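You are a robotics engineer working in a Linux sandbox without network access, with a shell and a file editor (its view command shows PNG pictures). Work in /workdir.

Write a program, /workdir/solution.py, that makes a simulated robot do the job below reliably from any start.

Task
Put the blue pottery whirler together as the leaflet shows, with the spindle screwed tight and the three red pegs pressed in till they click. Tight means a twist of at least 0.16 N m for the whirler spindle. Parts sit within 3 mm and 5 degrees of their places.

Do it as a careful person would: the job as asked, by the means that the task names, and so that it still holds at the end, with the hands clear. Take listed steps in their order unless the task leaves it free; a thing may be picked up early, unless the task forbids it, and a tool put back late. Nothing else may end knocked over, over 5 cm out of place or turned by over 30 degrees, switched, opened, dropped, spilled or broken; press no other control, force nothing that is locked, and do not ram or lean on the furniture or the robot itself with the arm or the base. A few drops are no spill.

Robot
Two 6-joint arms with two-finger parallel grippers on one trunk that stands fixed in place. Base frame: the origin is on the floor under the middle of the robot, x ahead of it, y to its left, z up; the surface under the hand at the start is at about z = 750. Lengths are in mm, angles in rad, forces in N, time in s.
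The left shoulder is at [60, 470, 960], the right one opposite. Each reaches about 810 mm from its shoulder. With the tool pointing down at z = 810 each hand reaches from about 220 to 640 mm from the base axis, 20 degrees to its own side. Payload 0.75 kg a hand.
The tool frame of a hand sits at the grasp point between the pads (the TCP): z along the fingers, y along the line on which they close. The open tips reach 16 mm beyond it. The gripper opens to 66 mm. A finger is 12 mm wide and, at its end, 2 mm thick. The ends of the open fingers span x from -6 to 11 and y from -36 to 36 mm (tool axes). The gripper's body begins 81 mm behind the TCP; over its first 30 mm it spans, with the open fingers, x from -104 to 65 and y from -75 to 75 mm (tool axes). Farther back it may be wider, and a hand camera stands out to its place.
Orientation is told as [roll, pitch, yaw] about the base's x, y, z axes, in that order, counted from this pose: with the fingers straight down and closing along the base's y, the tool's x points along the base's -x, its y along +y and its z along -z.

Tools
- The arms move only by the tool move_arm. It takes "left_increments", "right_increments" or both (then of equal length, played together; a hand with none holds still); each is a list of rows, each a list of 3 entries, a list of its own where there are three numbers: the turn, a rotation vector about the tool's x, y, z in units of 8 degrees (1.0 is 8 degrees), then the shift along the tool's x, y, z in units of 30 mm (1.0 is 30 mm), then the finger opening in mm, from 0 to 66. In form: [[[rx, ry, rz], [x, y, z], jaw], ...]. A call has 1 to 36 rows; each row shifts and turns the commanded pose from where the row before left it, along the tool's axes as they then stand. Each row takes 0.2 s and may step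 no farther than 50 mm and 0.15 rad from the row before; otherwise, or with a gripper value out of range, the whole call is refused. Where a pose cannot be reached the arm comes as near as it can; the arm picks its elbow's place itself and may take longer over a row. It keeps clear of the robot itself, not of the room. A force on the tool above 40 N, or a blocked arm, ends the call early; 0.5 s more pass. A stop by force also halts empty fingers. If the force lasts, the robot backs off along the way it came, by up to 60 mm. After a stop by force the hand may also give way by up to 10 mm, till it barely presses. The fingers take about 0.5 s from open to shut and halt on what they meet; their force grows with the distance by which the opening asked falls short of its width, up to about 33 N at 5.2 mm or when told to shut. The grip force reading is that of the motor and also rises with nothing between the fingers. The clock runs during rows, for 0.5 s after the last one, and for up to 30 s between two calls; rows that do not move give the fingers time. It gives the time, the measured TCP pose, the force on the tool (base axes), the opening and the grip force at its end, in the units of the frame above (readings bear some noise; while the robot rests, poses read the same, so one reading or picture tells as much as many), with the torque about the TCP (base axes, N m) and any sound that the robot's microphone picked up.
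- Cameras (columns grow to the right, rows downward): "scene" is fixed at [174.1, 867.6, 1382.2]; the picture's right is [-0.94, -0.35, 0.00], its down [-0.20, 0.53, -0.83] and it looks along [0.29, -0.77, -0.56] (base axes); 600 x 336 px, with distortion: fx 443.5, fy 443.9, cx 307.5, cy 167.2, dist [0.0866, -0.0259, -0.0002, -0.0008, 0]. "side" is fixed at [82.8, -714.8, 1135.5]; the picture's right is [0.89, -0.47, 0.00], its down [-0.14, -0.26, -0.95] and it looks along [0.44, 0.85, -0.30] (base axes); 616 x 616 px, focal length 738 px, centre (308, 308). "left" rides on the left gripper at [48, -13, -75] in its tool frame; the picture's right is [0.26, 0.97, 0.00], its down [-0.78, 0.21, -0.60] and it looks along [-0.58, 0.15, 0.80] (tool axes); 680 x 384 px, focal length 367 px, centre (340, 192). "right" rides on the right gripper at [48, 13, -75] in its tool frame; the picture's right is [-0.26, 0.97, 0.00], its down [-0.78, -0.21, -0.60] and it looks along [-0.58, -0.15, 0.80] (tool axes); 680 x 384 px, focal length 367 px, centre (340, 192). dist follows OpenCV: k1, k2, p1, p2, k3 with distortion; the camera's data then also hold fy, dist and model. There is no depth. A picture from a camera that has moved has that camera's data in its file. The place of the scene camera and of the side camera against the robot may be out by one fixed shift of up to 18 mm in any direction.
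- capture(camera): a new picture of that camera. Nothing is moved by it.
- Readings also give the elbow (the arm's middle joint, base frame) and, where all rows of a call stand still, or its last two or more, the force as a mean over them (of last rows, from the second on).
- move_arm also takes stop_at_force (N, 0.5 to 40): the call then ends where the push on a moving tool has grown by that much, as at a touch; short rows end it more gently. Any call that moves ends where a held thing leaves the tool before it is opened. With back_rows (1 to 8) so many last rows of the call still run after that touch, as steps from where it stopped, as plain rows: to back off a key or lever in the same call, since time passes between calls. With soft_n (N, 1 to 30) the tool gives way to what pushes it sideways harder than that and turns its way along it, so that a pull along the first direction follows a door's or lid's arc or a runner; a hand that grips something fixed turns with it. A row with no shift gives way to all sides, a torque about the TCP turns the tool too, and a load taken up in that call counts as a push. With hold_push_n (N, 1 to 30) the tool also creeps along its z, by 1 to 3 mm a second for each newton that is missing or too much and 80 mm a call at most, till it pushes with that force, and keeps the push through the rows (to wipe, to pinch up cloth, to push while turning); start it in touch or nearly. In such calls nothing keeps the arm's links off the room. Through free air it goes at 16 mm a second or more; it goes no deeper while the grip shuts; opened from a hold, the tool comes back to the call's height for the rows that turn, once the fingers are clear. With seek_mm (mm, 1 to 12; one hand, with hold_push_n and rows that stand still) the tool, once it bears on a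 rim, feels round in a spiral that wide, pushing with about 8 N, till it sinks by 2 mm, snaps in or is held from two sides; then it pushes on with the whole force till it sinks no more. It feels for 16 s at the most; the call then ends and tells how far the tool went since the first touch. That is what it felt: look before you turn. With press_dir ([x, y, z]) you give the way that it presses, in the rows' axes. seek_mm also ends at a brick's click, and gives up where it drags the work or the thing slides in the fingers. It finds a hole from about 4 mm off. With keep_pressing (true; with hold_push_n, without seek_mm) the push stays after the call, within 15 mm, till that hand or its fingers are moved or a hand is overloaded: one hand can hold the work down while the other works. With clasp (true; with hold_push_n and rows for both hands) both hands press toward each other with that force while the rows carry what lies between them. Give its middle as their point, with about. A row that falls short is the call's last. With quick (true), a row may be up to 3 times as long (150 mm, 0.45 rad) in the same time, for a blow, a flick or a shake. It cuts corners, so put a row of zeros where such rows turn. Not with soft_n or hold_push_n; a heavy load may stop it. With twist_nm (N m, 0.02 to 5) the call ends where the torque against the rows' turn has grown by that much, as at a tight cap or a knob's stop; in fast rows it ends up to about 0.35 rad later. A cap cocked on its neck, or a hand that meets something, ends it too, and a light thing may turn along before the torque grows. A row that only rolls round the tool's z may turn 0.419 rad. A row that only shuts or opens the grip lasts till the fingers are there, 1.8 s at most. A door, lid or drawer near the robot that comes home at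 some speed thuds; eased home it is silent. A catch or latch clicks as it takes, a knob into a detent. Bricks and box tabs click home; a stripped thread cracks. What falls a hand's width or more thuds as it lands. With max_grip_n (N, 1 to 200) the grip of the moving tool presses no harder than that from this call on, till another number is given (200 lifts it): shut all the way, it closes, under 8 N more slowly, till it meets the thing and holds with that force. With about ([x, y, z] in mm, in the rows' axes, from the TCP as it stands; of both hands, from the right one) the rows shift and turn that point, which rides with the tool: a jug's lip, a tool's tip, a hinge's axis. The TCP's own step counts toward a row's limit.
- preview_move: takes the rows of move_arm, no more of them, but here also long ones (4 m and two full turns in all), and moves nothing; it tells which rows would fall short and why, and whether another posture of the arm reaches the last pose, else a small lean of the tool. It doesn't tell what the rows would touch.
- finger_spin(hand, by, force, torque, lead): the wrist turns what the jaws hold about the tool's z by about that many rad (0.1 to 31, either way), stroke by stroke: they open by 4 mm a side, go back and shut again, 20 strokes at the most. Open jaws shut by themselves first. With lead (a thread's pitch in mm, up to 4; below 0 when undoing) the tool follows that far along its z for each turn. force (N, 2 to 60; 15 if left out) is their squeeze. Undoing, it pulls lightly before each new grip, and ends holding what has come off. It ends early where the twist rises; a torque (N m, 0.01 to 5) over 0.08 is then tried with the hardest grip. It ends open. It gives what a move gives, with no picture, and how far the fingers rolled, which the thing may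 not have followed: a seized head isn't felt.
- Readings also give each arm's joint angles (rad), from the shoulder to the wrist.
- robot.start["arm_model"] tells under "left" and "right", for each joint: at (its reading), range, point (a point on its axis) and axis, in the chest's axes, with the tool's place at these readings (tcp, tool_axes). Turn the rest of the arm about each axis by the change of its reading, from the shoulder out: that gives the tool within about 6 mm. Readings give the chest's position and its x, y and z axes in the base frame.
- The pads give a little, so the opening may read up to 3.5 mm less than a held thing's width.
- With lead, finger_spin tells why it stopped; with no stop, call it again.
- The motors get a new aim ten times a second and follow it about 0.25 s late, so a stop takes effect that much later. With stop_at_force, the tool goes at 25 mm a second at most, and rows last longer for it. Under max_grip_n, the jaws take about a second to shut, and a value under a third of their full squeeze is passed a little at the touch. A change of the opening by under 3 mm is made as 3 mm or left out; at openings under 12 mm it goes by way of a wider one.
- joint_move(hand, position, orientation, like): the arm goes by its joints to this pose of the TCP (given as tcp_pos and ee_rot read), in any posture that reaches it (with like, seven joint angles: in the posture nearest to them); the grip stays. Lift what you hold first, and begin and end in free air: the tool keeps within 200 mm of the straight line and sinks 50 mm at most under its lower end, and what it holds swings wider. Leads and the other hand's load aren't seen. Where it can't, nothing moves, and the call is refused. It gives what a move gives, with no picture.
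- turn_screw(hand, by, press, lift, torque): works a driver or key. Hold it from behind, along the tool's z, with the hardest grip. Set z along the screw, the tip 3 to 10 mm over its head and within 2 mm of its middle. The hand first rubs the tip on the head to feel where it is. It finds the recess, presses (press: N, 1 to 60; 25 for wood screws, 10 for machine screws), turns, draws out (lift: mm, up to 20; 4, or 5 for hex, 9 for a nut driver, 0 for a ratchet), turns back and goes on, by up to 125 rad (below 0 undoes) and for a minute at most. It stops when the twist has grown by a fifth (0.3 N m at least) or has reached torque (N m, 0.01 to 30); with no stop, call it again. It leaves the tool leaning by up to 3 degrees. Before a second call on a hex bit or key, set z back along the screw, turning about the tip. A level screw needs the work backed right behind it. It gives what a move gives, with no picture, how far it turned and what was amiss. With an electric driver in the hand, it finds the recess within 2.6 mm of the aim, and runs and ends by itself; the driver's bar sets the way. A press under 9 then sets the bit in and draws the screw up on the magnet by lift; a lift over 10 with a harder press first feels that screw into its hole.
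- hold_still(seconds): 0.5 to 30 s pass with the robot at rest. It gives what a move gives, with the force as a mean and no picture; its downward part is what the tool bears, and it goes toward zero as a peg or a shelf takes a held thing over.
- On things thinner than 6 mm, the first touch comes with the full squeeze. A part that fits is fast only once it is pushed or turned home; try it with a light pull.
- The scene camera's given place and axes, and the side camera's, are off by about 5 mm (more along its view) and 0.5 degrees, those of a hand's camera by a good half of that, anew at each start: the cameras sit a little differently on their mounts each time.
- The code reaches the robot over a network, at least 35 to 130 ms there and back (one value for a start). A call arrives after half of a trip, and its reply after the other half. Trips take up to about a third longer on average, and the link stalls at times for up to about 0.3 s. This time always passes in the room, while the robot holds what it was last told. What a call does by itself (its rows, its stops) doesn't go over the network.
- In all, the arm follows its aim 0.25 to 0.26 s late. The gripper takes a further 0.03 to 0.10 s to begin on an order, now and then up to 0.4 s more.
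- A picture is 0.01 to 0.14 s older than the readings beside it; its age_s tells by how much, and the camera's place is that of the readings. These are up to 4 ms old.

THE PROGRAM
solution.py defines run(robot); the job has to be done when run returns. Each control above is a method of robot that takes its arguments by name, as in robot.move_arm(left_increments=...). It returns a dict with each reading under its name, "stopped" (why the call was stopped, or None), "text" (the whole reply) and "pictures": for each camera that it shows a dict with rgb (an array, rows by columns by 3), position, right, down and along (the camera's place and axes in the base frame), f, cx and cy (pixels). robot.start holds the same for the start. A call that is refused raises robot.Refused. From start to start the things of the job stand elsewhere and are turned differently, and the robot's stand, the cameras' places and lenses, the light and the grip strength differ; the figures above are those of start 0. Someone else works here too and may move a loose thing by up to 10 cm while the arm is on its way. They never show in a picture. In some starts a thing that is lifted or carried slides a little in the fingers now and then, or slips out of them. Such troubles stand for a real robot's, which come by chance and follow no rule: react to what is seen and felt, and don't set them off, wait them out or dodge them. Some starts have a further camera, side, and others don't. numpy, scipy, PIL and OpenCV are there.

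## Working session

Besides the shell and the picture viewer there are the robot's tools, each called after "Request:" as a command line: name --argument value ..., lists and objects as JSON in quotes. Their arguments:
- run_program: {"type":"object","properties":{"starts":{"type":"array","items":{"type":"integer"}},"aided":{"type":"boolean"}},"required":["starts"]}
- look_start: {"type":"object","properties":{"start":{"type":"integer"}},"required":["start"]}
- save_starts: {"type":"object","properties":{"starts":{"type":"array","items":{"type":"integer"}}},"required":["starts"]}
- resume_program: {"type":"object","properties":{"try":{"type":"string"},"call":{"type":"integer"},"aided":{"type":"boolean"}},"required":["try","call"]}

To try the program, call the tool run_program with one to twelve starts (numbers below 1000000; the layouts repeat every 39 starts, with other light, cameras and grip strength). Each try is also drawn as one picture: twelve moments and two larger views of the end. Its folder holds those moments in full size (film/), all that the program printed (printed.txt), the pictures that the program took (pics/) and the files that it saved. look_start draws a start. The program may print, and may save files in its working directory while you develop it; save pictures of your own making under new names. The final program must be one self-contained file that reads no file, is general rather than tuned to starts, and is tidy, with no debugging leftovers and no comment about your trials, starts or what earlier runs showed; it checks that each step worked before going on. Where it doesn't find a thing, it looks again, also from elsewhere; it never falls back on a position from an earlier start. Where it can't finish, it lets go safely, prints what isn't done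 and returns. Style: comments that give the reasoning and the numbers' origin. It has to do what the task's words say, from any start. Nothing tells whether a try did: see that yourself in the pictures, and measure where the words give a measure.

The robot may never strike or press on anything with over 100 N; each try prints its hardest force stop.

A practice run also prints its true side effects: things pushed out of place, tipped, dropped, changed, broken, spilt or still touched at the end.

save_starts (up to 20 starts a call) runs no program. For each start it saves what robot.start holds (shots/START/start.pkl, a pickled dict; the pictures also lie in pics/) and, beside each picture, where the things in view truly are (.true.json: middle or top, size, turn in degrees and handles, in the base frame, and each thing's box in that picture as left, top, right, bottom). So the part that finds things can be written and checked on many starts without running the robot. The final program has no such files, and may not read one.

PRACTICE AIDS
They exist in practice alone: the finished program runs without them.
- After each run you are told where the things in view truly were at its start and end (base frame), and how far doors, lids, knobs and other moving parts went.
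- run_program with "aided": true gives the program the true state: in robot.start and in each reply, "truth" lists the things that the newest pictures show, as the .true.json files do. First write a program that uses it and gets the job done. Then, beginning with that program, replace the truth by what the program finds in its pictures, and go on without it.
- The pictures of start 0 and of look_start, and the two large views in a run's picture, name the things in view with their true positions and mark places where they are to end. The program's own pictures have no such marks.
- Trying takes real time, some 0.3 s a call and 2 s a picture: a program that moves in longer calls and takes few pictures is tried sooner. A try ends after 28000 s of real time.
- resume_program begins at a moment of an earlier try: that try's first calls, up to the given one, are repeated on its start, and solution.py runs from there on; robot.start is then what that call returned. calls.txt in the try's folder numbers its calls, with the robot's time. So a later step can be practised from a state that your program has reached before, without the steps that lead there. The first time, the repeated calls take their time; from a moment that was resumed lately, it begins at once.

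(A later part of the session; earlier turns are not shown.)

```bash
cd /workdir && cat src/p2_shapes.py src/p3_vision.py
```

```text
# -------------------------------------------------------------- part models

class Piece:
    """A convex (radius, height) profile, turned about z or swept along an outline."""

    def __init__(self, profile, outline=None, at=(0, 0), step=3.0):
        self.profile = np.array(profile, float)
        self.at = np.r_[at, 0.0]
        self.round = outline is None
        if self.round:
            count = 72 if self.profile[:, 0].max() > 30 else 32
            # Slightly enlarged, so that the polygon's sides straddle the circle.
            outline = circle(1 + (np.pi / count) ** 2 / 2.5, 0, count)[:, :2]
        outline = np.array(outline, float)
        sides = np.roll(outline, -1, 0) - outline
        self.walls = unit(np.c_[sides[:, 1], -sides[:, 0]])
        self.widths = (self.walls * outline).sum(1)
        runs = np.roll(self.profile, -1, 0) - self.profile
        faces = unit(np.c_[runs[:, 1], -runs[:, 0]])
        real = self.profile[:, 0] + np.roll(self.profile[:, 0], -1) > 0  # The axis is no face.
        self.faces, self.levels = faces[real], (faces * self.profile).sum(1)[real]
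        corners = np.array([np.c_[outline * r, np.full(len(outline), z)] for r, z in self.profile])
        normals = unit(np.array([np.c_[self.walls * a, np.full(len(outline), b)] for a, b in faces]))
        edges = []  # Point, direction, and the normals of the two faces that meet there.
        for i, j in np.ndindex(corners.shape[:2]):
            start = corners[i, j]
            for end, other in ((corners[i, (j + 1) % len(outline)], normals[i - 1, j]),
                               (corners[(i + 1) % len(corners), j], normals[i, j - 1])):
                length = norm(end - start)
                if length > 0.3 and normals[i, j] @ other < 0.99999 and norm((start + end)[:2]) > 0.2:
                    count = max(1, int(length / step + 0.43))
                    edges += [(self.at + start + (end - start) * (k + 0.5) / count,
                               (end - start) / length, normals[i, j], other) for k in range(count)]
        self.edges = np.array(edges)
        # Convex bits that together make up the piece: one for each side, if it has a bore.
        sectors = np.concatenate([corners, np.roll(corners, 1, 1)]).swapaxes(0, 1) + self.at
        self.bits = sectors if self.profile[:, 0].min() > 0 else sectors.reshape(1, -1, 3)

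    def distance(self, points):
        """At most the distance to the surface; below 0 inside."""
        points = points - self.at
        if self.round:
            radius = np.hypot(points[..., 0], points[..., 1])
        else:
            radius = (points[..., :2] @ self.walls.T - self.widths).max(-1) + 1
        return (np.stack([radius, points[..., 2]], -1) @ self.faces.T - self.levels).max(-1)


def rod(*profile, **options):
    """A piece without a bore, from the outer points of its profile."""
    return Piece([(0, profile[0][1]), *profile, (0, profile[-1][1])], **options)


def block(half_x, half_y, bottom, top, angle=0.0, **options):
    corners = np.array([[1, -1], [1, 1], [-1, 1], [-1, -1]]) * [half_x, half_y]
    return rod((1, bottom), (1, top), outline=corners @ turn(Z, angle)[:2, :2].T, **options)


def drawn_circle(radius, height, at=(0, 0)):
    """Edges for a circle that shows on a top face, such as the dark of a hole."""
    count = int(np.clip(3 * radius, 12, 48))
    points, up = circle(radius, height, count), np.tile(Z, (count, 1))
    return np.stack([points + np.r_[at, 0], unit(np.cross(up, points)), up, -up], 1)


PROBES = np.geomspace(1, 70, 10)[:, None]  # Where along a line of sight a part may hide its own edge.


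class Shape:
    """A part's model: its edges for the cameras, its body for keeping clear.

    marks are points on it that show its colour. rests lists how it can lie on
    a flat top (the pose over the touched point, for heading 0); headings is how
    many different headings the search tries.
    """

    def __init__(self, name, pieces, colour=None, marks=(), drawn=(), rests=(np.eye(4),), headings=(0.0,)):
        self.name, self.pieces, self.colour = name, pieces, colour
        self.marks, self.rests, self.headings = np.array(marks, float), np.array(rests), np.array(headings)
        edges = list(drawn)
        for piece in pieces:
            bare = np.ones(len(piece.edges), bool)
            for other in pieces:
                if other is not piece:
                    bare &= other.distance(piece.edges[:, 0]) > 0.05
            edges.append(piece.edges[bare])
        self.edges = np.vstack(edges)
        # Creases of under 60 degrees are too faint to count on, except as outlines.
        self.sharp = (self.edges[:, 2] * self.edges[:, 3]).sum(1) < 0.52
        self.planes = (self.edges[:, 2:] * self.edges[:, :1]).sum(2)
        self.low, self.high = self.edges[:, 0].min(0), self.edges[:, 0].max(0)
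        self.middle = (self.low + self.high) / 2
        self.radius = norm(self.edges[:, 0] - self.middle, axis=1).max()
        self.skin = self.edges[scattered(len(self.edges), 120), 0]
        self.bits = [bit for piece in pieces for bit in piece.bits]

    def distance(self, points):
        return np.min([piece.distance(points) for piece in self.pieces], 0)

    def seen(self, pose, eye, most=None):
        """Points and directions (own frame) of the edges that show from eye."""
        points, along = self.edges[:, 0], self.edges[:, 1]
        eye = carry(inv(pose), eye[None])[0]
        a, b = (self.edges[:, 2:] @ eye > self.planes).T
        shows = np.flatnonzero((a != b) | (a & self.sharp))
        if most:
            shows = shows[scattered(len(shows), most)]
        probes = points[shows, None] + unit(eye - points[shows])[:, None] * PROBES
        shows = shows[(self.distance(probes) > -0.15).all(1)]
        return points[shows], along[shows]


def lying(height, rise=0.0):
    """A pin-like part on its side, its top end toward +x and raised by the angle rise."""
    return shift(Z * height) @ turn(Y, np.pi / 2 - rise)


# The parts' dimensions were measured in close pictures of them. Foot, head, rings
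# and board have their origin in the middle of their underside; spindle and peg
# have it half way along, with z toward the end that is up in the whirler.
FOOT_TOP, FOOT_BOSS = 42.0, 24.0
SPINDLE_TIP, HEX_BOTTOM, HEX_TOP, SPINDLE_TOP = -37.0, -28.0, -12.0, 37.0
PEG_TIP, PEG_SHOULDER, PEG_TOP = -21.0, -10.2, 21.0
HEAD_TOP, HUB = 40.0, 21.0
BOSSES = circle(56, HEAD_TOP, 3)
BOARD_TOP, POST_TOP = 18.0, 26.0
POSTS = np.array([[x, -30, POST_TOP] for x in (-90, -15, 60)], float)

FOOT = Shape(
    'foot',
    [rod((68, 0), (68, 13.3), (61, 19.7), (50, 23.6), (36, 26.4), (24, 28.3)),
     Piece([(6.7, 27), (FOOT_BOSS, 27), (FOOT_BOSS, 39.5), (21.8, FOOT_TOP), (6.7, FOOT_TOP)])],
    'blue', np.r_[circle(58, 21, 10), circle(36, 27, 6)], [drawn_circle(5.24, 39.5)])
# The spindle lies on its hexagon. Its shaft rests on the same top (8 degrees
# down), or on the board's edge (12 degrees up), where it may have rolled onto a corner.
SPINDLE = Shape(
    'spindle',
    [rod((1, HEX_BOTTOM), (1, HEX_TOP), outline=carry(turn(Z, np.pi / 6), circle(17.32, 0, 6))[:, :2]),
     rod((8, HEX_TOP - 0.5), (8, 35.5), (6.5, SPINDLE_TOP)),
     rod((4.6, SPINDLE_TIP), (4.6, HEX_BOTTOM + 0.5))],
    'grey', np.outer([0, -22, -16, -8, 8, 16, 24, 32], Z),
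    rests=[lying(13.3, -8 * DEG), lying(21, 12 * DEG), lying(22.5, 12 * DEG) @ turn(Z, 30 * DEG)], headings=around(36))
PEG = Shape(
    'peg',
    [rod((8, PEG_SHOULDER), (8, 18.3), (5.3, PEG_TOP)), rod((3, PEG_TIP), (4, -20), (4, PEG_SHOULDER + 0.5))],
    'red', np.outer([3, -7, -2, 8, 13, 18], Z), rests=[lying(8)], headings=around(24))
WASHER = Shape(
    'washer', [Piece([(8.5, 1), (9.5, 0), (18.4, 0), (19, 0.6), (19, 6.4), (18.4, 7), (9.5, 7), (8.5, 6)])],
    'grey', circle(16, 7, 10))
# The ball ring's cage is 5.3 thick; its balls stand out to 8.
BALL_RING = Shape(
    'ball ring', [Piece([(8.5, 1.35), (18.4, 1.35), (19, 1.95), (19, 6.05), (18.4, 6.65), (8.5, 6.65)])],
    'warm', circle(17.5, 6.65, 10))
THICKNESS = {WASHER: 7.0, BALL_RING: 8.0}
# The head's round pieces are searched for first, because they need no heading.
RIM = Shape('rim', [Piece([(66, 26), (80, 26), (80, HEAD_TOP), (66, HEAD_TOP)]), rod((HUB, 0), (HUB, HEAD_TOP))],
            'grey', np.r_[[HEAD_TOP * Z], circle(14, HEAD_TOP, 3), circle(70, HEAD_TOP, 12)])
HEAD = Shape(
    'head',
    RIM.pieces
    + [block(23.5, 3.65, 30, HEAD_TOP, angle, at=middle[:2], step=5)
       for angle, middle in zip(around(3), -circle(43, 0, 3))]
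    + [block(14, 3.65, 30, HEAD_TOP, angle, at=middle[:2], step=5)
       for angle, middle in zip(around(3), circle(33.5, 0, 3))]
    + [Piece([(4.8, 26), (11, 26), (11, HEAD_TOP), (4.8, HEAD_TOP)], at=boss[:2]) for boss in BOSSES],
    'grey', RIM.marks, headings=around(90)[:30])
BOARD = Shape(
    'board', [block(125, 60, 0, BOARD_TOP, step=8)]
    + [rod((14, BOARD_TOP), (14, POST_TOP), (6, POST_TOP + 5), at=post[:2], step=30) for post in POSTS],
    drawn=[drawn_circle(r, BOARD_TOP, (x, 30)) for x, r in ((-90, 4.6), (-30, 4.6), (30, 4.6), (95, 5.3))],
    headings=around(120))
# The leaflet is 420 wide and 306 tall, and leans back by 30 degrees from its lower edge.
LEANING = shift(5 * Z) @ turn(Y, 30 * DEG)
SHEET = Shape('sheet', [block(1, 210, 0, 306, step=14)], 'grey', grid([-1], spread(200, 50), [12, 150]),
              rests=[LEANING], headings=spread(21, 3) * DEG)
LEAFLET = Shape('leaflet', [block(70, 210, 0, 306, at=(69, 0), step=14)])  # With the stand behind it.

# A finger as its outline in the hand's camera gives it: corners as x, distance out
# from the jaw's face, z. It is a wedge whose middle lies 2.6 off the tool's axis,
# with a round lump at its root.
PAD_X, FINGERTIP, OPEN = 2.6, 16.0, 66.0
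WEDGE = np.array([[PAD_X + side * x, out, z] for side in (-1, 1) for x, out, z in
                  ((5.1, 0, FINGERTIP), (5.1, 2.8, FINGERTIP), (28.5, 6.8, -62), (22, 34.3, -62))])
LUMP = np.array([[x, out, z] for out in (8, 34) for x, z in ((0, -48), (24, -45), (32, -53), (34, -66), (0, -66))])


def both_fingers(points, width):
    return np.array([(points + Y * width / 2) * [1, side, 1] for side in (-1, 1)])


class OpenFingers:
    """The open fingers as a model to fit: they show how the camera sits on its hand."""

    colour = None

    @staticmethod
    def seen(pose, eye, most=None):
        eye = carry(inv(pose), eye[None])
        points, along = [], []
        for corners in both_fingers(WEDGE, OPEN):
            rays = corners - eye
            outline = corners[cv2.convexHull(np.float32(rays[:, :2] / rays[:, 2:]), returnPoints=False)[:, 0]]
            for start, end in zip(outline, np.roll(outline, -1, 0)):
                points += list(np.linspace(start, end, 2 + int(norm(end - start) ** 0.7 * 2.5))[1:-1])
                along += [unit(end - start)] * (len(points) - len(along))
        near_tip = np.flatnonzero(np.array(points)[:, 2] > -30)
        if most:
            near_tip = near_tip[scattered(len(near_tip), most)]
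        return np.array(points)[near_tip], np.array(along)[near_tip]


# -------------------------------------------------------------------- vision

GLARE = 248  # Pixels this bright have lost their colour.


class View:
    """A hand camera's picture, and where that camera stood."""

    def __init__(self, picture, arm):
        self.arm, self.width, self.load = arm, arm.width, copy.copy(arm.load)
        told = frame(np.c_[picture['right'], picture['down'], picture['along']], picture['position'])
        self.q = arm.untold(told @ inv(arm.mount))
        self.rgb = picture['rgb']
        self.focal, self.centre = picture['f'], np.array([picture['cx'], picture['cy']]) - 0.5
        self.size = np.array(self.rgb.shape[1::-1])
        self.place()

    def place(self):
        """Take up the arm's present calibration, and blank out the fingers."""
        self.camera, self.tool = self.arm.camera(self.q), self.arm.tool(self.q)
        self.eye = spot(self.camera)
        self.free, self.maps = self.between_fingers(self.arm, self.width), {}

    def between_fingers(self, arm, width=OPEN, load=None):
        """The pixels that an arm's fingers, and what they hold, leave free in its camera."""
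        mask, tool = np.ones(self.rgb.shape[:2], np.uint8), self.camera @ inv(arm.lens())
        for corners in (*both_fingers(WEDGE, width), *both_fingers(LUMP, width)):
            self.blank(mask, carry(tool, corners))
        for bit in load.shape.bits if load else []:
            self.blank(mask, carry(tool @ load.pose, bit))
        return mask

    def blank(self, mask, points):
        points = points[(points - self.eye) @ self.camera[:3, 2] > 5]
        if len(points):
            outline = cv2.convexHull(np.int32(np.clip(self.project(points), -5000, 5000)))
            cv2.fillConvexPoly(mask, outline, 0)
            cv2.polylines(mask, [outline], True, 0, 7)

    def beside(self, things):
        """The free pixels that neither the load nor any of these things covers."""
        mask = self.between_fingers(self.arm, self.width, self.load)
        for thing in things:
            for bit in thing.shape.bits:
                self.blank(mask, carry(thing.pose, bit))
        return mask

    def past(self, things):
        """This view, for what lies behind the load and these things."""
        view = copy.copy(self)
        view.free, view.maps = self.beside(things), {}
        return view

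    def project(self, points):
        local = (points - self.eye) @ self.camera[:3, :3]
        return local[..., :2] / np.maximum(local[..., 2:], 1) * self.focal + self.centre

    def look_up(self, image, pixels, outside=0):
        u, v = np.moveaxis(np.clip(pixels + 0.5, 2, self.size - 3).astype(int), -1, 0)
        return np.where((u > 2) & (v > 2) & (u < self.size[0] - 3) & (v < self.size[1] - 3), image[v, u], outside)

    def shows(self, points):
        return self.look_up(self.free, self.project(points)) > 0

    def tints(self):
        """Per pixel, log(red / blue) and log(red / green): these ignore brightness."""
        red, green, blue = np.log(cv2.blur(self.rgb, (3, 3)).astype(np.float32) + 8).transpose(2, 0, 1)
        return red - blue, red - green

    def wood(self):
        """Tints from the middle of the work area, most of which is bare table."""
        points = grid(np.arange(280, 620, 8), np.arange(-220, 340, 8), [TABLE])
        pixels = self.project(points[self.shows(points)])
        pixels = pixels[self.look_up(self.rgb[..., 0], pixels) < GLARE]
        return np.array([self.look_up(tint, pixels) for tint in self.tints()])

    def colour(self, name):
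        """How well each pixel has a colour (0 to 1), judged against the table's wood."""
        if name not in self.maps:
            warmth, redness = (tint - wood for tint, wood in zip(self.tints(), self.arm.wood))
            margin = {'blue': -0.6 - warmth, 'red': redness - 0.4,
                      'grey': np.minimum(-0.15 - warmth, warmth + 1.0),
                      'warm': np.minimum(warmth + 0.15, 0.4 - redness)}[name]  # Wood and brass.
            fits = np.clip(0.5 + margin * 6, 0, 1)
            if name in ('grey', 'warm'):  # In glare, wood and metal look alike.
                fits[self.rgb[..., :2].min(2) >= GLARE] = 0.55
            self.maps[name] = np.where(self.free, fits, 0.3).astype(np.float32)
        return self.maps[name]

    def stark(self):
        """The picture with departures from the wood's colour stressed, and shadows on it subdued."""
        if 'stark' not in self.maps:
            warmth, redness = self.arm.wood
            wood = unit(np.exp([0, -redness, -warmth]))
            self.maps['stark'] = self.rgb @ np.float32(2 * np.eye(3) - 1.3 * np.outer(wood, wood))
        return self.maps['stark']

    def edge_maps(self, slack):
        """For eight directions, how clear an edge runs that way within slack pixels."""
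        if 0 not in self.maps:
            smooth = cv2.GaussianBlur(self.stark(), (0, 0), 0.8)
            dx, dy = cv2.Sobel(smooth, -1, 1, 0, scale=1 / 8), cv2.Sobel(smooth, -1, 0, 1, scale=1 / 8)
            xx, xy, yy = (dx * dx).sum(2), (dx * dy).sum(2), (dy * dy).sum(2)
            across = [s * s * xx - 2 * s * c * xy + c * c * yy for c, s, _ in np.float32(circle(1, 0, 16)[:8])]
            # Wood grain and noise stay under 3 grey levels a pixel; 15 is a sure edge.
            strength = np.clip((np.sqrt(xx + yy) - 3) / 12, 0, 1) * self.free
            self.maps[0] = np.uint8([255 * strength * np.clip(a / (xx + yy + 1), 0, 1) ** 4 for a in across])
        if slack not in self.maps:
            wide, narrow = (cv2.getStructuringElement(cv2.MORPH_ELLIPSE, (2 * r + 1,) * 2) for r in (slack, slack // 2))
            maps = np.array([cv2.dilate(m, wide) // 2 + cv2.dilate(m, narrow) // 2 for m in self.maps[0]])
            maps[:, self.free == 0] = maps[:, [0, -1]] = maps[:, :, [0, -1]] = 70  # Unseen: neither for nor against.
            self.maps[slack] = maps
        return self.maps[slack]

    def rate(self, shape, poses, offsets, slack):
        """Scores (0 to 1) for each pose at each offset; edges may be slack mm off."""
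        middle = offsets.mean(0)
        pixels = self.focal * slack / norm(spot(poses[0]) + middle - self.eye)
        maps = self.edge_maps(int(np.clip(round(pixels), 1, 12)))
        axes = self.camera[:3, :3]
        moves = np.float32(offsets @ axes)[:, None]

        def indices(points):
            local = np.float32((points - self.eye) @ axes) + moves
            scale = self.focal / np.maximum(local[..., 2], 1)
            return [np.clip(local[..., k] * scale + np.float32(self.centre[k] + 0.5), 0, self.size[k] - 1).astype(int)
                    for k in (1, 0)]

        scores = []
        for pose in poses:
            points, along = shape.seen(pose, self.eye - middle, 90)
            points, along = carry(pose, points), along @ pose[:3, :3].T
            du, dv = (self.project(points + middle + along) - self.project(points + middle)).T
            ways = np.round(np.arctan2(dv, du) * 8 / np.pi).astype(int) % 8
            score = maps[(ways, *indices(points))].mean(1) / 255
            if shape.colour:
                score = 0.7 * score + 0.3 * self.colour(shape.colour)[tuple(indices(carry(pose, shape.marks)))].mean(1)
            scores.append(score)
        return np.array(scores)

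    def edges(self, points, along, reach):
        """Look reach pixels to both sides of model edges for the picture's edge.

        Gives the normals in the picture, how far along them the edge lies, its
        contrast, and whether the place can be seen at all.
        """
        pixels = self.project(points)
        tangents = unit(self.project(points + 0.2 * along) - pixels)
        normals = np.c_[-tangents[:, 1], tangents[:, 0]]
        steps = spread(reach + 1.5, 0.5)
        where = (pixels[:, None, None] + steps[:, None, None] * normals[:, None, None]
                 + spread(1.5, 1.5)[:, None] * tangents[:, None, None])
        samples = cv2.remap(self.stark(), np.float32(where.reshape(len(points), -1, 2)), None, cv2.INTER_LINEAR,
                            borderMode=cv2.BORDER_REPLICATE)
        profile = samples.reshape(where.shape[:3] + (3,)).mean(2)
        slope = norm(profile[:, 4:] - profile[:, :-4], axis=2)
        before, here, after, steps = slope[:, :-2], slope[:, 1:-1], slope[:, 2:], steps[3:-3]
        peaks = here * (here >= before) * (here > after)
        best = np.arange(len(points)), (peaks * np.exp(-0.8 * (steps / reach) ** 2)).argmax(1)
        bend = np.minimum(before[best] - 2 * here[best] + after[best], -1e-6)
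        offsets = steps[best[1]] + np.clip(0.25 * (before[best] - after[best]) / bend, -0.5, 0.5)
        clear = self.look_up(self.free, pixels) * self.look_up(self.free, pixels + offsets[:, None] * normals)
        return normals, offsets, peaks[best] * clear, clear > 0


def doubt(sizes, axes=np.eye(4)):
    """The information matrix of a pose known to these sizes (mm, degrees) along axes."""
    rotation = np.kron(np.eye(2), axes[:3, :3])
    return rotation @ np.diag((np.array(sizes, float) * ([1] * 3 + [DEG] * 3)) ** -2.0) @ rotation.T


class Fit:
    """A model drawn onto the edges in some views, starting from a guess.

    match is the share of its visible edges that the pictures confirm, visible the
    share that is in view, and knowledge the information that the edges gave.
    """

    def __init__(self, shape, guess, views, prior, slack=3.0):
        self.shape, self.pose = shape, guess
        widest = np.clip(slack * views[-1].focal / norm(spot(guess) - views[-1].eye), 3, 14)
        for reach in np.r_[np.geomspace(widest, 2, 5), 1.5]:
            rows, offsets, contrast, clear = (np.concatenate(column) for column in
                                              zip(*[self.compare(view, reach) for view in views]))
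            step, drift = np.zeros(6), between(guess, self.pose)
            for _ in range(6):
                # Faint edges count less, and far ones are likely something else's.
                weights = np.clip((contrast - 7) / 14, 0, 1) / (1 + ((offsets - rows @ step) * 4 / reach) ** 2)
                self.knowledge = rows.T @ (rows * weights[:, None])
                step = np.linalg.solve(self.knowledge + prior, rows.T @ (weights * offsets) - prior @ drift)
            self.pose = nudge(self.pose, step)
        self.visible = clear.mean()
        self.match = ((contrast > 10) & (np.abs(offsets - rows @ step) < 1)).sum() / (clear.sum() + 3)
        self.tint = 1.0
        if shape.colour:
            marks = carry(self.pose, shape.marks)
            tints = [view.look_up(view.colour(shape.colour), view.project(marks))[view.shows(marks)] for view in views]
            self.tint = (np.concatenate(tints).sum() + 0.25) / (sum(map(len, tints)) + 0.5)

    def compare(self, view, reach):
        points, along = self.shape.seen(self.pose, view.eye)
        points = carry(self.pose, points)
        normals, offsets, contrast, clear = view.edges(points, along @ self.pose[:3, :3].T, reach)
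        # How each point's picture moves along its normal as the model shifts and turns.
        local = (points - view.eye) @ view.camera[:3, :3]
        inward = -(normals * local[:, :2]).sum(1) / local[:, 2]
        pull = np.c_[normals, inward] * view.focal / local[:, 2:] @ view.camera[:3, :3].T
        return np.c_[pull, np.cross(points - spot(self.pose), pull)], offsets, contrast, clear


def best_poses(views, shape, poses, offsets, slack, count=3):
    """The best-rated poses that lie clearly apart, as (score, pose)."""
    scores = np.mean([view.rate(shape, poses, offsets, slack) for view in views], 0)
    found = []
    for _ in range(min(count, len(offsets))):
        which, where = np.unravel_index(scores.argmax(), scores.shape)
        found.append((scores[which, where], shift(offsets[where]) @ poses[which]))
        scores[np.ix_(norm(poses[:, :3, :3] - poses[which, :3, :3], axis=(1, 2)) < 0.6,
                      norm(offsets - offsets[where], axis=1) < 4 * slack)] = 0
    return found


def scan(views, shape, places, step, known=()):
    """Guesses (score, pose, views that show it) for a part that rests on any of these places."""
    poses = (turn(Z, shape.headings)[:, None] @ shape.rests).reshape(-1, 4, 4)
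    middles = places + carry(poses[0], shape.middle[None])
    # The part's colour must show there from most sides; that spares most of the search.
    shown, votes = np.zeros((2, len(views), len(places)))
    for k, view in enumerate(views):
        shown[k] = view.look_up(view.beside(known), view.project(middles)) * (norm(middles - view.eye, axis=1) < 560)
        there = shown[k] > 0
        if len(poses) > 1:
            tint, marks = cv2.dilate(view.colour(shape.colour), np.ones((5, 5))), middles[there, None]
        else:
            tint, marks = view.colour(shape.colour), places[there, None] + shape.marks[::2]
        votes[k, there] = view.look_up(tint, view.project(marks), 0.4).mean(1)
    keep = votes.sum(0) > 0.57 * shown.sum(0) + 0.02
    if len(poses) > 1:  # So must edges, close by.
        busy = [view.look_up(cv2.blur(view.edge_maps(0).max(0), (25, 25)), view.project(middles)) for view in views]
        keep &= ((np.array(busy) - 25.0) * shown).sum(0) > 0
    places, shown = places[keep], shown[:, keep]
    # Wood shows round a real part, but not round things on the floor.
    round_about = places[:, None] + circle(min(shape.radius, 85) + 8, 0, 8)
    wood = [view.look_up(view.colour('warm'), view.project(round_about), 0.3).mean(1) for view in views]
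    keep = ((np.array(wood) - 0.42) * shown).sum(0) > 0
    # Which edges show depends on the direction of sight, so the search goes by tiles.
    places, shown, found = places[keep], shown[:, keep], []
    tiles = np.unique(places // 70, axis=0, return_inverse=True)[1].ravel()
    for tile in np.unique(tiles):
        own = places[tiles == tile]
        worth = shown[:, tiles == tile].mean(1) ** 2 / norm([view.eye for view in views] - own.mean(0), axis=1)
        best = [views[k] for k in np.argsort(-worth)[:3] if worth[k] > 0.3 * worth.max()]
        found += [(*guess, best) for guess in best_poses(best[:2], shape, poses, own, 0.7 * step, 2)]
    return sorted(found, key=lambda guess: -guess[0])
```

```bash
cd /workdir && cat src/p4_room.py src/p5_arm.py
```

```text
# ------------------------------------------------------------- keeping clear

class Thing:
    """A part and where it is believed to be."""

    def __init__(self, shape, pose):
        self.shape, self.pose = shape, pose

    @property
    def middle(self):
        return carry(self.pose, self.shape.middle[None])[0]

    def distance(self, points):
        """Exact enough within 25 mm; farther off, the distance to a ball or box round it."""
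        distance = norm(points - self.middle, axis=-1) - self.shape.radius
        near = distance < 100
        if near.any():
            local = carry(inv(self.pose), points[near])
            boxed = np.maximum(self.shape.low - local, local - self.shape.high).max(-1)
            boxed[boxed < 25] = self.shape.distance(local[boxed < 25])
            distance[near] = boxed
        return distance


def finger_points():
    """Points all over a finger's wedge, closest together at its tip."""
    tips, roots = WEDGE[[0, 1, 4, 5]], WEDGE[[2, 3, 6, 7]]
    rings = tips + (roots - tips) * (np.array([0, 4, 8, 13, 19, 26, 34, 44, 55, 66, 78]) / 78)[:, None, None]
    return np.concatenate([rings, (rings[:, :2] + rings[:, 2:]) / 2], 1).reshape(-1, 3)


FINGER = np.r_[finger_points(), LUMP]
# The gripper's body in the tool's frame, measured with the other hand's camera:
# the fingers' rail, the camera, the large box opposite it, and the wrist.
BOX = grid([-116, -88, -62], [-24, 0, 24], [-98, -120, -142])
BODY = np.r_[grid([-29, 0, 29], spread(74, 18.5), [-77]), grid([-29, 29], spread(74, 37), [-104]),
             grid([44, 65], [-32, 0, 32], [-74, -96]), BOX, circle(32, -135, 6), circle(32, -170, 6)]
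BODY_MARGIN = 7.0  # Covers the gaps between the body's points.


def off_line(points, start, end):
    """Distances of points from stretches (one stretch for each set of points)."""
    run, points = (end - start)[:, None], points - start[:, None]
    share = np.clip((points * run).sum(-1) / (run * run).sum(-1), 0, 1)
    return norm(points - share[..., None] * run, axis=-1)


class Room:
    """What stands on the table, and how a hand gets past it."""

    def __init__(self, things=(), unknown=50.0):
        self.things, self.chance = list(things), np.random.default_rng(1)
        self.unknown = unknown  # Till all parts are found, anything may lie this high anywhere.
        self.wall = 540.0       # Till the leaflet is found, it may rise anywhere beyond this x.

    def of(self, shape):
        return [thing for thing in self.things if thing.shape is shape]

    def distance(self, points, table=True):
        x, _, z = np.moveaxis(points, -1, 0)
        # The robot's own platform ends at x = 165 and is 100 higher than the table.
        distance = np.maximum(x - 170, z - TABLE - 105)
        if table:
            # Fingers may come 2 closer to the table than to things: a touch there does no harm.
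            distance = np.minimum(distance, z - TABLE - self.unknown + 2)
        if self.wall and not self.of(LEAFLET):
            distance = np.minimum(distance, (self.wall - x) * np.cos(30 * DEG) + (z - TABLE) * np.sin(30 * DEG))
        for thing in self.things:
            distance = np.minimum(distance, thing.distance(points))
        return distance

    def clearance(self, arm, q, jaw, load=None):
        """For each posture, the least room round arm, fingers and load."""
        elbow, wrist, tool = (arm.base() @ link for link in arm.links(q + arm.error[:6]))
        forearm = spot(wrist)[:, None] + (spot(elbow) - spot(wrist))[:, None] * np.array([[0], [0.2], [0.4]])
        fingers = both_fingers(FINGER, np.reshape(jaw, (-1, 1, 1)))
        points = [np.concatenate([carry(tool, finger) for finger in fingers], 1), carry(tool, BODY), forearm]
        margins = [0, BODY_MARGIN, 50]
        if load:
            points, margins = points + [carry(tool @ load.pose, load.shape.skin)], margins + [0]
        margins = np.repeat(margins, [len(part[0]) for part in points])
        room = (self.distance(np.concatenate(points, 1)) - margins).min(1)
        # The gripper must also stay off its own forearm, upper arm and shoulder.
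        shoulder = np.tile(spot(arm.shoulder), (len(q), 1))
        folded = ((off_line(carry(tool, BOX), spot(elbow), spot(wrist)).min(1) < 42)
                  | (off_line(points[1], shoulder, spot(elbow)).min(1) < 70)
                  | (off_line(points[1], shoulder, shoulder - 110 * Z).min(1) < 95))
        return np.where(folded | (arm.leeway(q) < -0.05), -1, room)

    def ways(self, arm, goal):
        """Ways to try: straight in the joints, arching up from the shoulder, or backing into the open first."""
        yield [goal]
        for rise, fold in grid([0.12, 0.25, 0.4], [1, 0]):
            high = np.clip(np.array([arm.q, goal]) + [0, -rise, fold * rise, 0, 0, 0], LOWEST, HIGHEST)
            yield from ([high.mean(0), goal], [high[0], goal], [high[1], goal], [*high, goal])
        exits = []
        for end in (arm.q, goal):
            near = np.clip(end + self.chance.normal(size=(120, 6)) * 55 / LEVERS, LOWEST, HIGHEST)
            room = [np.minimum(self.clearance(arm, end + share * (near - end), arm.width, arm.load), 70 * share)
                    for share in (0.25, 0.5, 1)]
            exits.append(near[np.argsort(-np.sum(room, 0))[:3]])
        for first, last in itertools.product(*exits):
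            middle = (first + last) / 2
            yield from ([first, last, goal], [first, np.r_[middle[0], PARKED[1:3], middle[3:]], last, goal],
                        [first, np.r_[first[0], PARKED[1:]], np.r_[last[0], PARKED[1:]], last, goal])

    def route(self, arm, goal, margin=22.0):
        """Postures that lead the arm to goal, or None. Near a tight end, the way may be as tight."""
        ends = np.minimum(self.clearance(arm, np.array([arm.q, goal]), arm.width, arm.load) - 2.5, margin)
        for way in self.ways(arm, goal):
            steps = np.concatenate([np.linspace(a, b, 3 + int(np.abs((b - a) * LEVERS).sum() / 25))
                                    for a, b in zip([arm.q] + way, way)])
            from_ends = np.abs((steps[:, None] - [arm.q, goal]) * LEVERS).max(2)
            needed = np.minimum(margin, (ends + 0.15 * from_ends).min(1))
            if all((self.clearance(arm, steps[part], arm.width, arm.load) >= needed[part]).all()
                   for part in (slice(2, None, 4), slice(None))):
                return way
        return None


LEVERS = np.array([500, 500, 380, 180, 200, 100])  # Roughly how far the gripper goes per rad of each joint.
PARKED = np.array([0.0, -0.5, 2.0, 0.0, 1.6, 0.0])  # Hand high in front of its own shoulder.


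# ---------------------------------------------------------------- arm control

# Measured on the joints: friction holds each one still until its aim is
# DEADBAND away, gravity draws it SAG off its aim, and each new aim lands JITTER
# off at random.
DEADBAND = np.array([5, 12.8, 6.5, 4, 2, 8]) / 1000
SAG = np.array([0, 12, -7, 0, 4, 0]) / 1000
JITTER = 0.003
STIFFNESS = np.array([43, 265, 227, 10.4, 37, 13]) * 1000.0  # N mm per rad.


class Arm(Chain):
    """Drives one arm along joint paths, making up for friction and sag."""

    def __init__(self, robot, name):
        super().__init__(name)
        self.robot, self.name = robot, name
        self.jaw, self.sag, self.deadband = OPEN, SAG, DEADBAND
        self.other = None
        self.load = self.hold = None  # What the fingers hold (its pose in the tool's frame), and how.
        self.wood = np.array([0.42, 0.13])  # The table's tints in this camera, till they are measured.
        self.read(robot.start)
        self.aim = self.q.copy()

    def read(self, reply):
        told = shift(reply[self.name + '_tcp_pos'])
        told[:3, :3] = Rotation.from_euler('xyz', reply[self.name + '_ee_rot']).as_matrix()
        self.q = self.untold(told @ FINGERS_DOWN)
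        self.width = reply[self.name + '_width']
        self.force, self.twist = np.array(reply[self.name + '_contact_force']), reply[self.name + '_torque'][2]
        self.reply = reply

    def report(self, reply):
        """A resting arm creeps too, so each reply is read for both."""
        self.read(reply)
        self.other.read(reply)

    @property
    def pose(self):
        return self.tool(self.q)

    def rows(self, poses):
        """move_arm rows that lead through these commanded poses."""
        steps = between(np.eye(4), inv(poses[:-1]) @ poses[1:])
        return [[(step[3:] / (8 * DEG)).tolist(), (step[:3] / 30).tolist(), float(self.jaw)] for step in steps]

    def play(self, aims, **options):
        """Send joint aims as rows; tells whether all of them ran."""
        rows = self.rows(self.told(np.array([self.aim, *aims])))
        for first in range(0, len(rows), 36):
            self.report(self.robot.move_arm(**{self.name + '_increments': rows[first:first + 36]}, **options))
            if self.reply['stopped']:
                self.aim = self.q.copy()  # A stop leaves the command where the arm is.
                return False
        self.aim = np.array(aims[-1])
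        return True

    def paced(self, start, end, pace):
        """Aims from start to end, at most pace mm and pace / 330 rad apart."""
        fine = self.told(np.linspace(start, end, 20))
        steps = between(fine[:-1], fine[1:])
        effort = 19 * max(norm(steps[:, :3], axis=1).max(), 330 * norm(steps[:, 3:], axis=1).max()) / pace
        if effort < 3:
            return list(np.linspace(start, end, int(effort) + 2)[1:])
        speeds = np.r_[0.4, np.ones(int(effort)), 0.5, 0.2]  # Ease in and out, so nothing swings.
        return list(start + np.outer(np.cumsum(speeds) / speeds.sum(), end - start))

    def follow(self, path, pace=42.0, free=True, bend=0.0, **options):
        """Go through these postures (free: touching nothing); tells whether it ran unstopped."""
        aims, here, aim = [], self.q, self.aim
        for goal in path:
            # A moving joint's aim leads by the deadband; a resting one's sits in its middle.
            way = np.sign(goal - here) * (np.abs(goal - here) > 0.001)
            lead = way * self.deadband - self.sag + bend
            aims += self.paced(aim, goal + lead, pace)
            here, aim = goal, goal + lead
        before = self.q
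        if not self.play(aims, **options):
            return False
        if free:
            # What a joint has fallen short by tells its sag and friction in this posture.
            short = np.clip(goal - self.q, -0.012, 0.012) * (way != 0)
            stuck = np.abs(self.q - before) < 0.001
            short = np.where(stuck, way * np.maximum(np.abs(short), 0.004), short)
            self.sag = np.clip(self.sag - 0.38 * short, -0.06, 0.06)
            self.deadband = np.clip(self.deadband + 0.15 * short * way, 0.6 * DEADBAND, 1.7 * DEADBAND)
        return True

    def settle(self, goal, point=(0, 0, 0), within=0.7, weights=(1, 1, 1), tries=10):
        """Inch on till a point of the tool is where goal has it; gives the miss.

        Each joint that is moved adds its jitter, so only those are moved that
        gain more than they risk. A degree of turn counts as half a millimetre.
        """
        scale, tip = np.r_[weights, [0.5 / DEG] * 3], shift(point)
        for attempt in range(tries + 1):
            miss = between(self.pose @ tip, goal @ tip) * scale
            if norm(miss) < within or attempt == tries:
                return miss / scale
            levers = (between(self.pose @ tip, self.tool(self.q + 1e-4 * np.eye(6)) @ tip) * scale).T / 1e-4
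            choices = []
            for chosen in grid(*[(0, 1)] * 6)[1:]:
                steps = np.linalg.lstsq(levers * chosen, miss, rcond=0.02)[0]
                risk = (chosen * (JITTER * norm(levers, axis=0)) ** 2).sum()
                choices.append((norm(miss - levers @ steps) ** 2 + 0.4 * risk, steps))
            if not self.follow([self.q + min(choices, key=lambda choice: choice[0])[1]], pace=15):
                raise Trouble(self.reply['stopped'])

    def grip(self, jaw, rows=3, **options):
        """Set the fingers and give them time."""
        self.jaw = jaw
        return self.play([self.aim] * rows, **options)

    def bend(self, force, point):
        """How far beyond the joints their aims must lie for a point of the tool to push with this force."""
        levers = between(self.pose @ shift(point), self.tool(self.q + 1e-4 * np.eye(6)) @ shift(point)) / 1e-4
        return levers[:, :3] @ force / STIFFNESS

    def roll(self, goal, step, **options):
        """Turn the wrist's last joint alone to this aim; tells whether it ran unstopped."""
        aims = np.tile(self.aim, (int(abs(goal - self.aim[5]) / step) + 1, 1))
        aims[:, 5] = np.linspace(self.aim[5], goal, len(aims) + 1)[1:]
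        return self.play(aims, **options)
```

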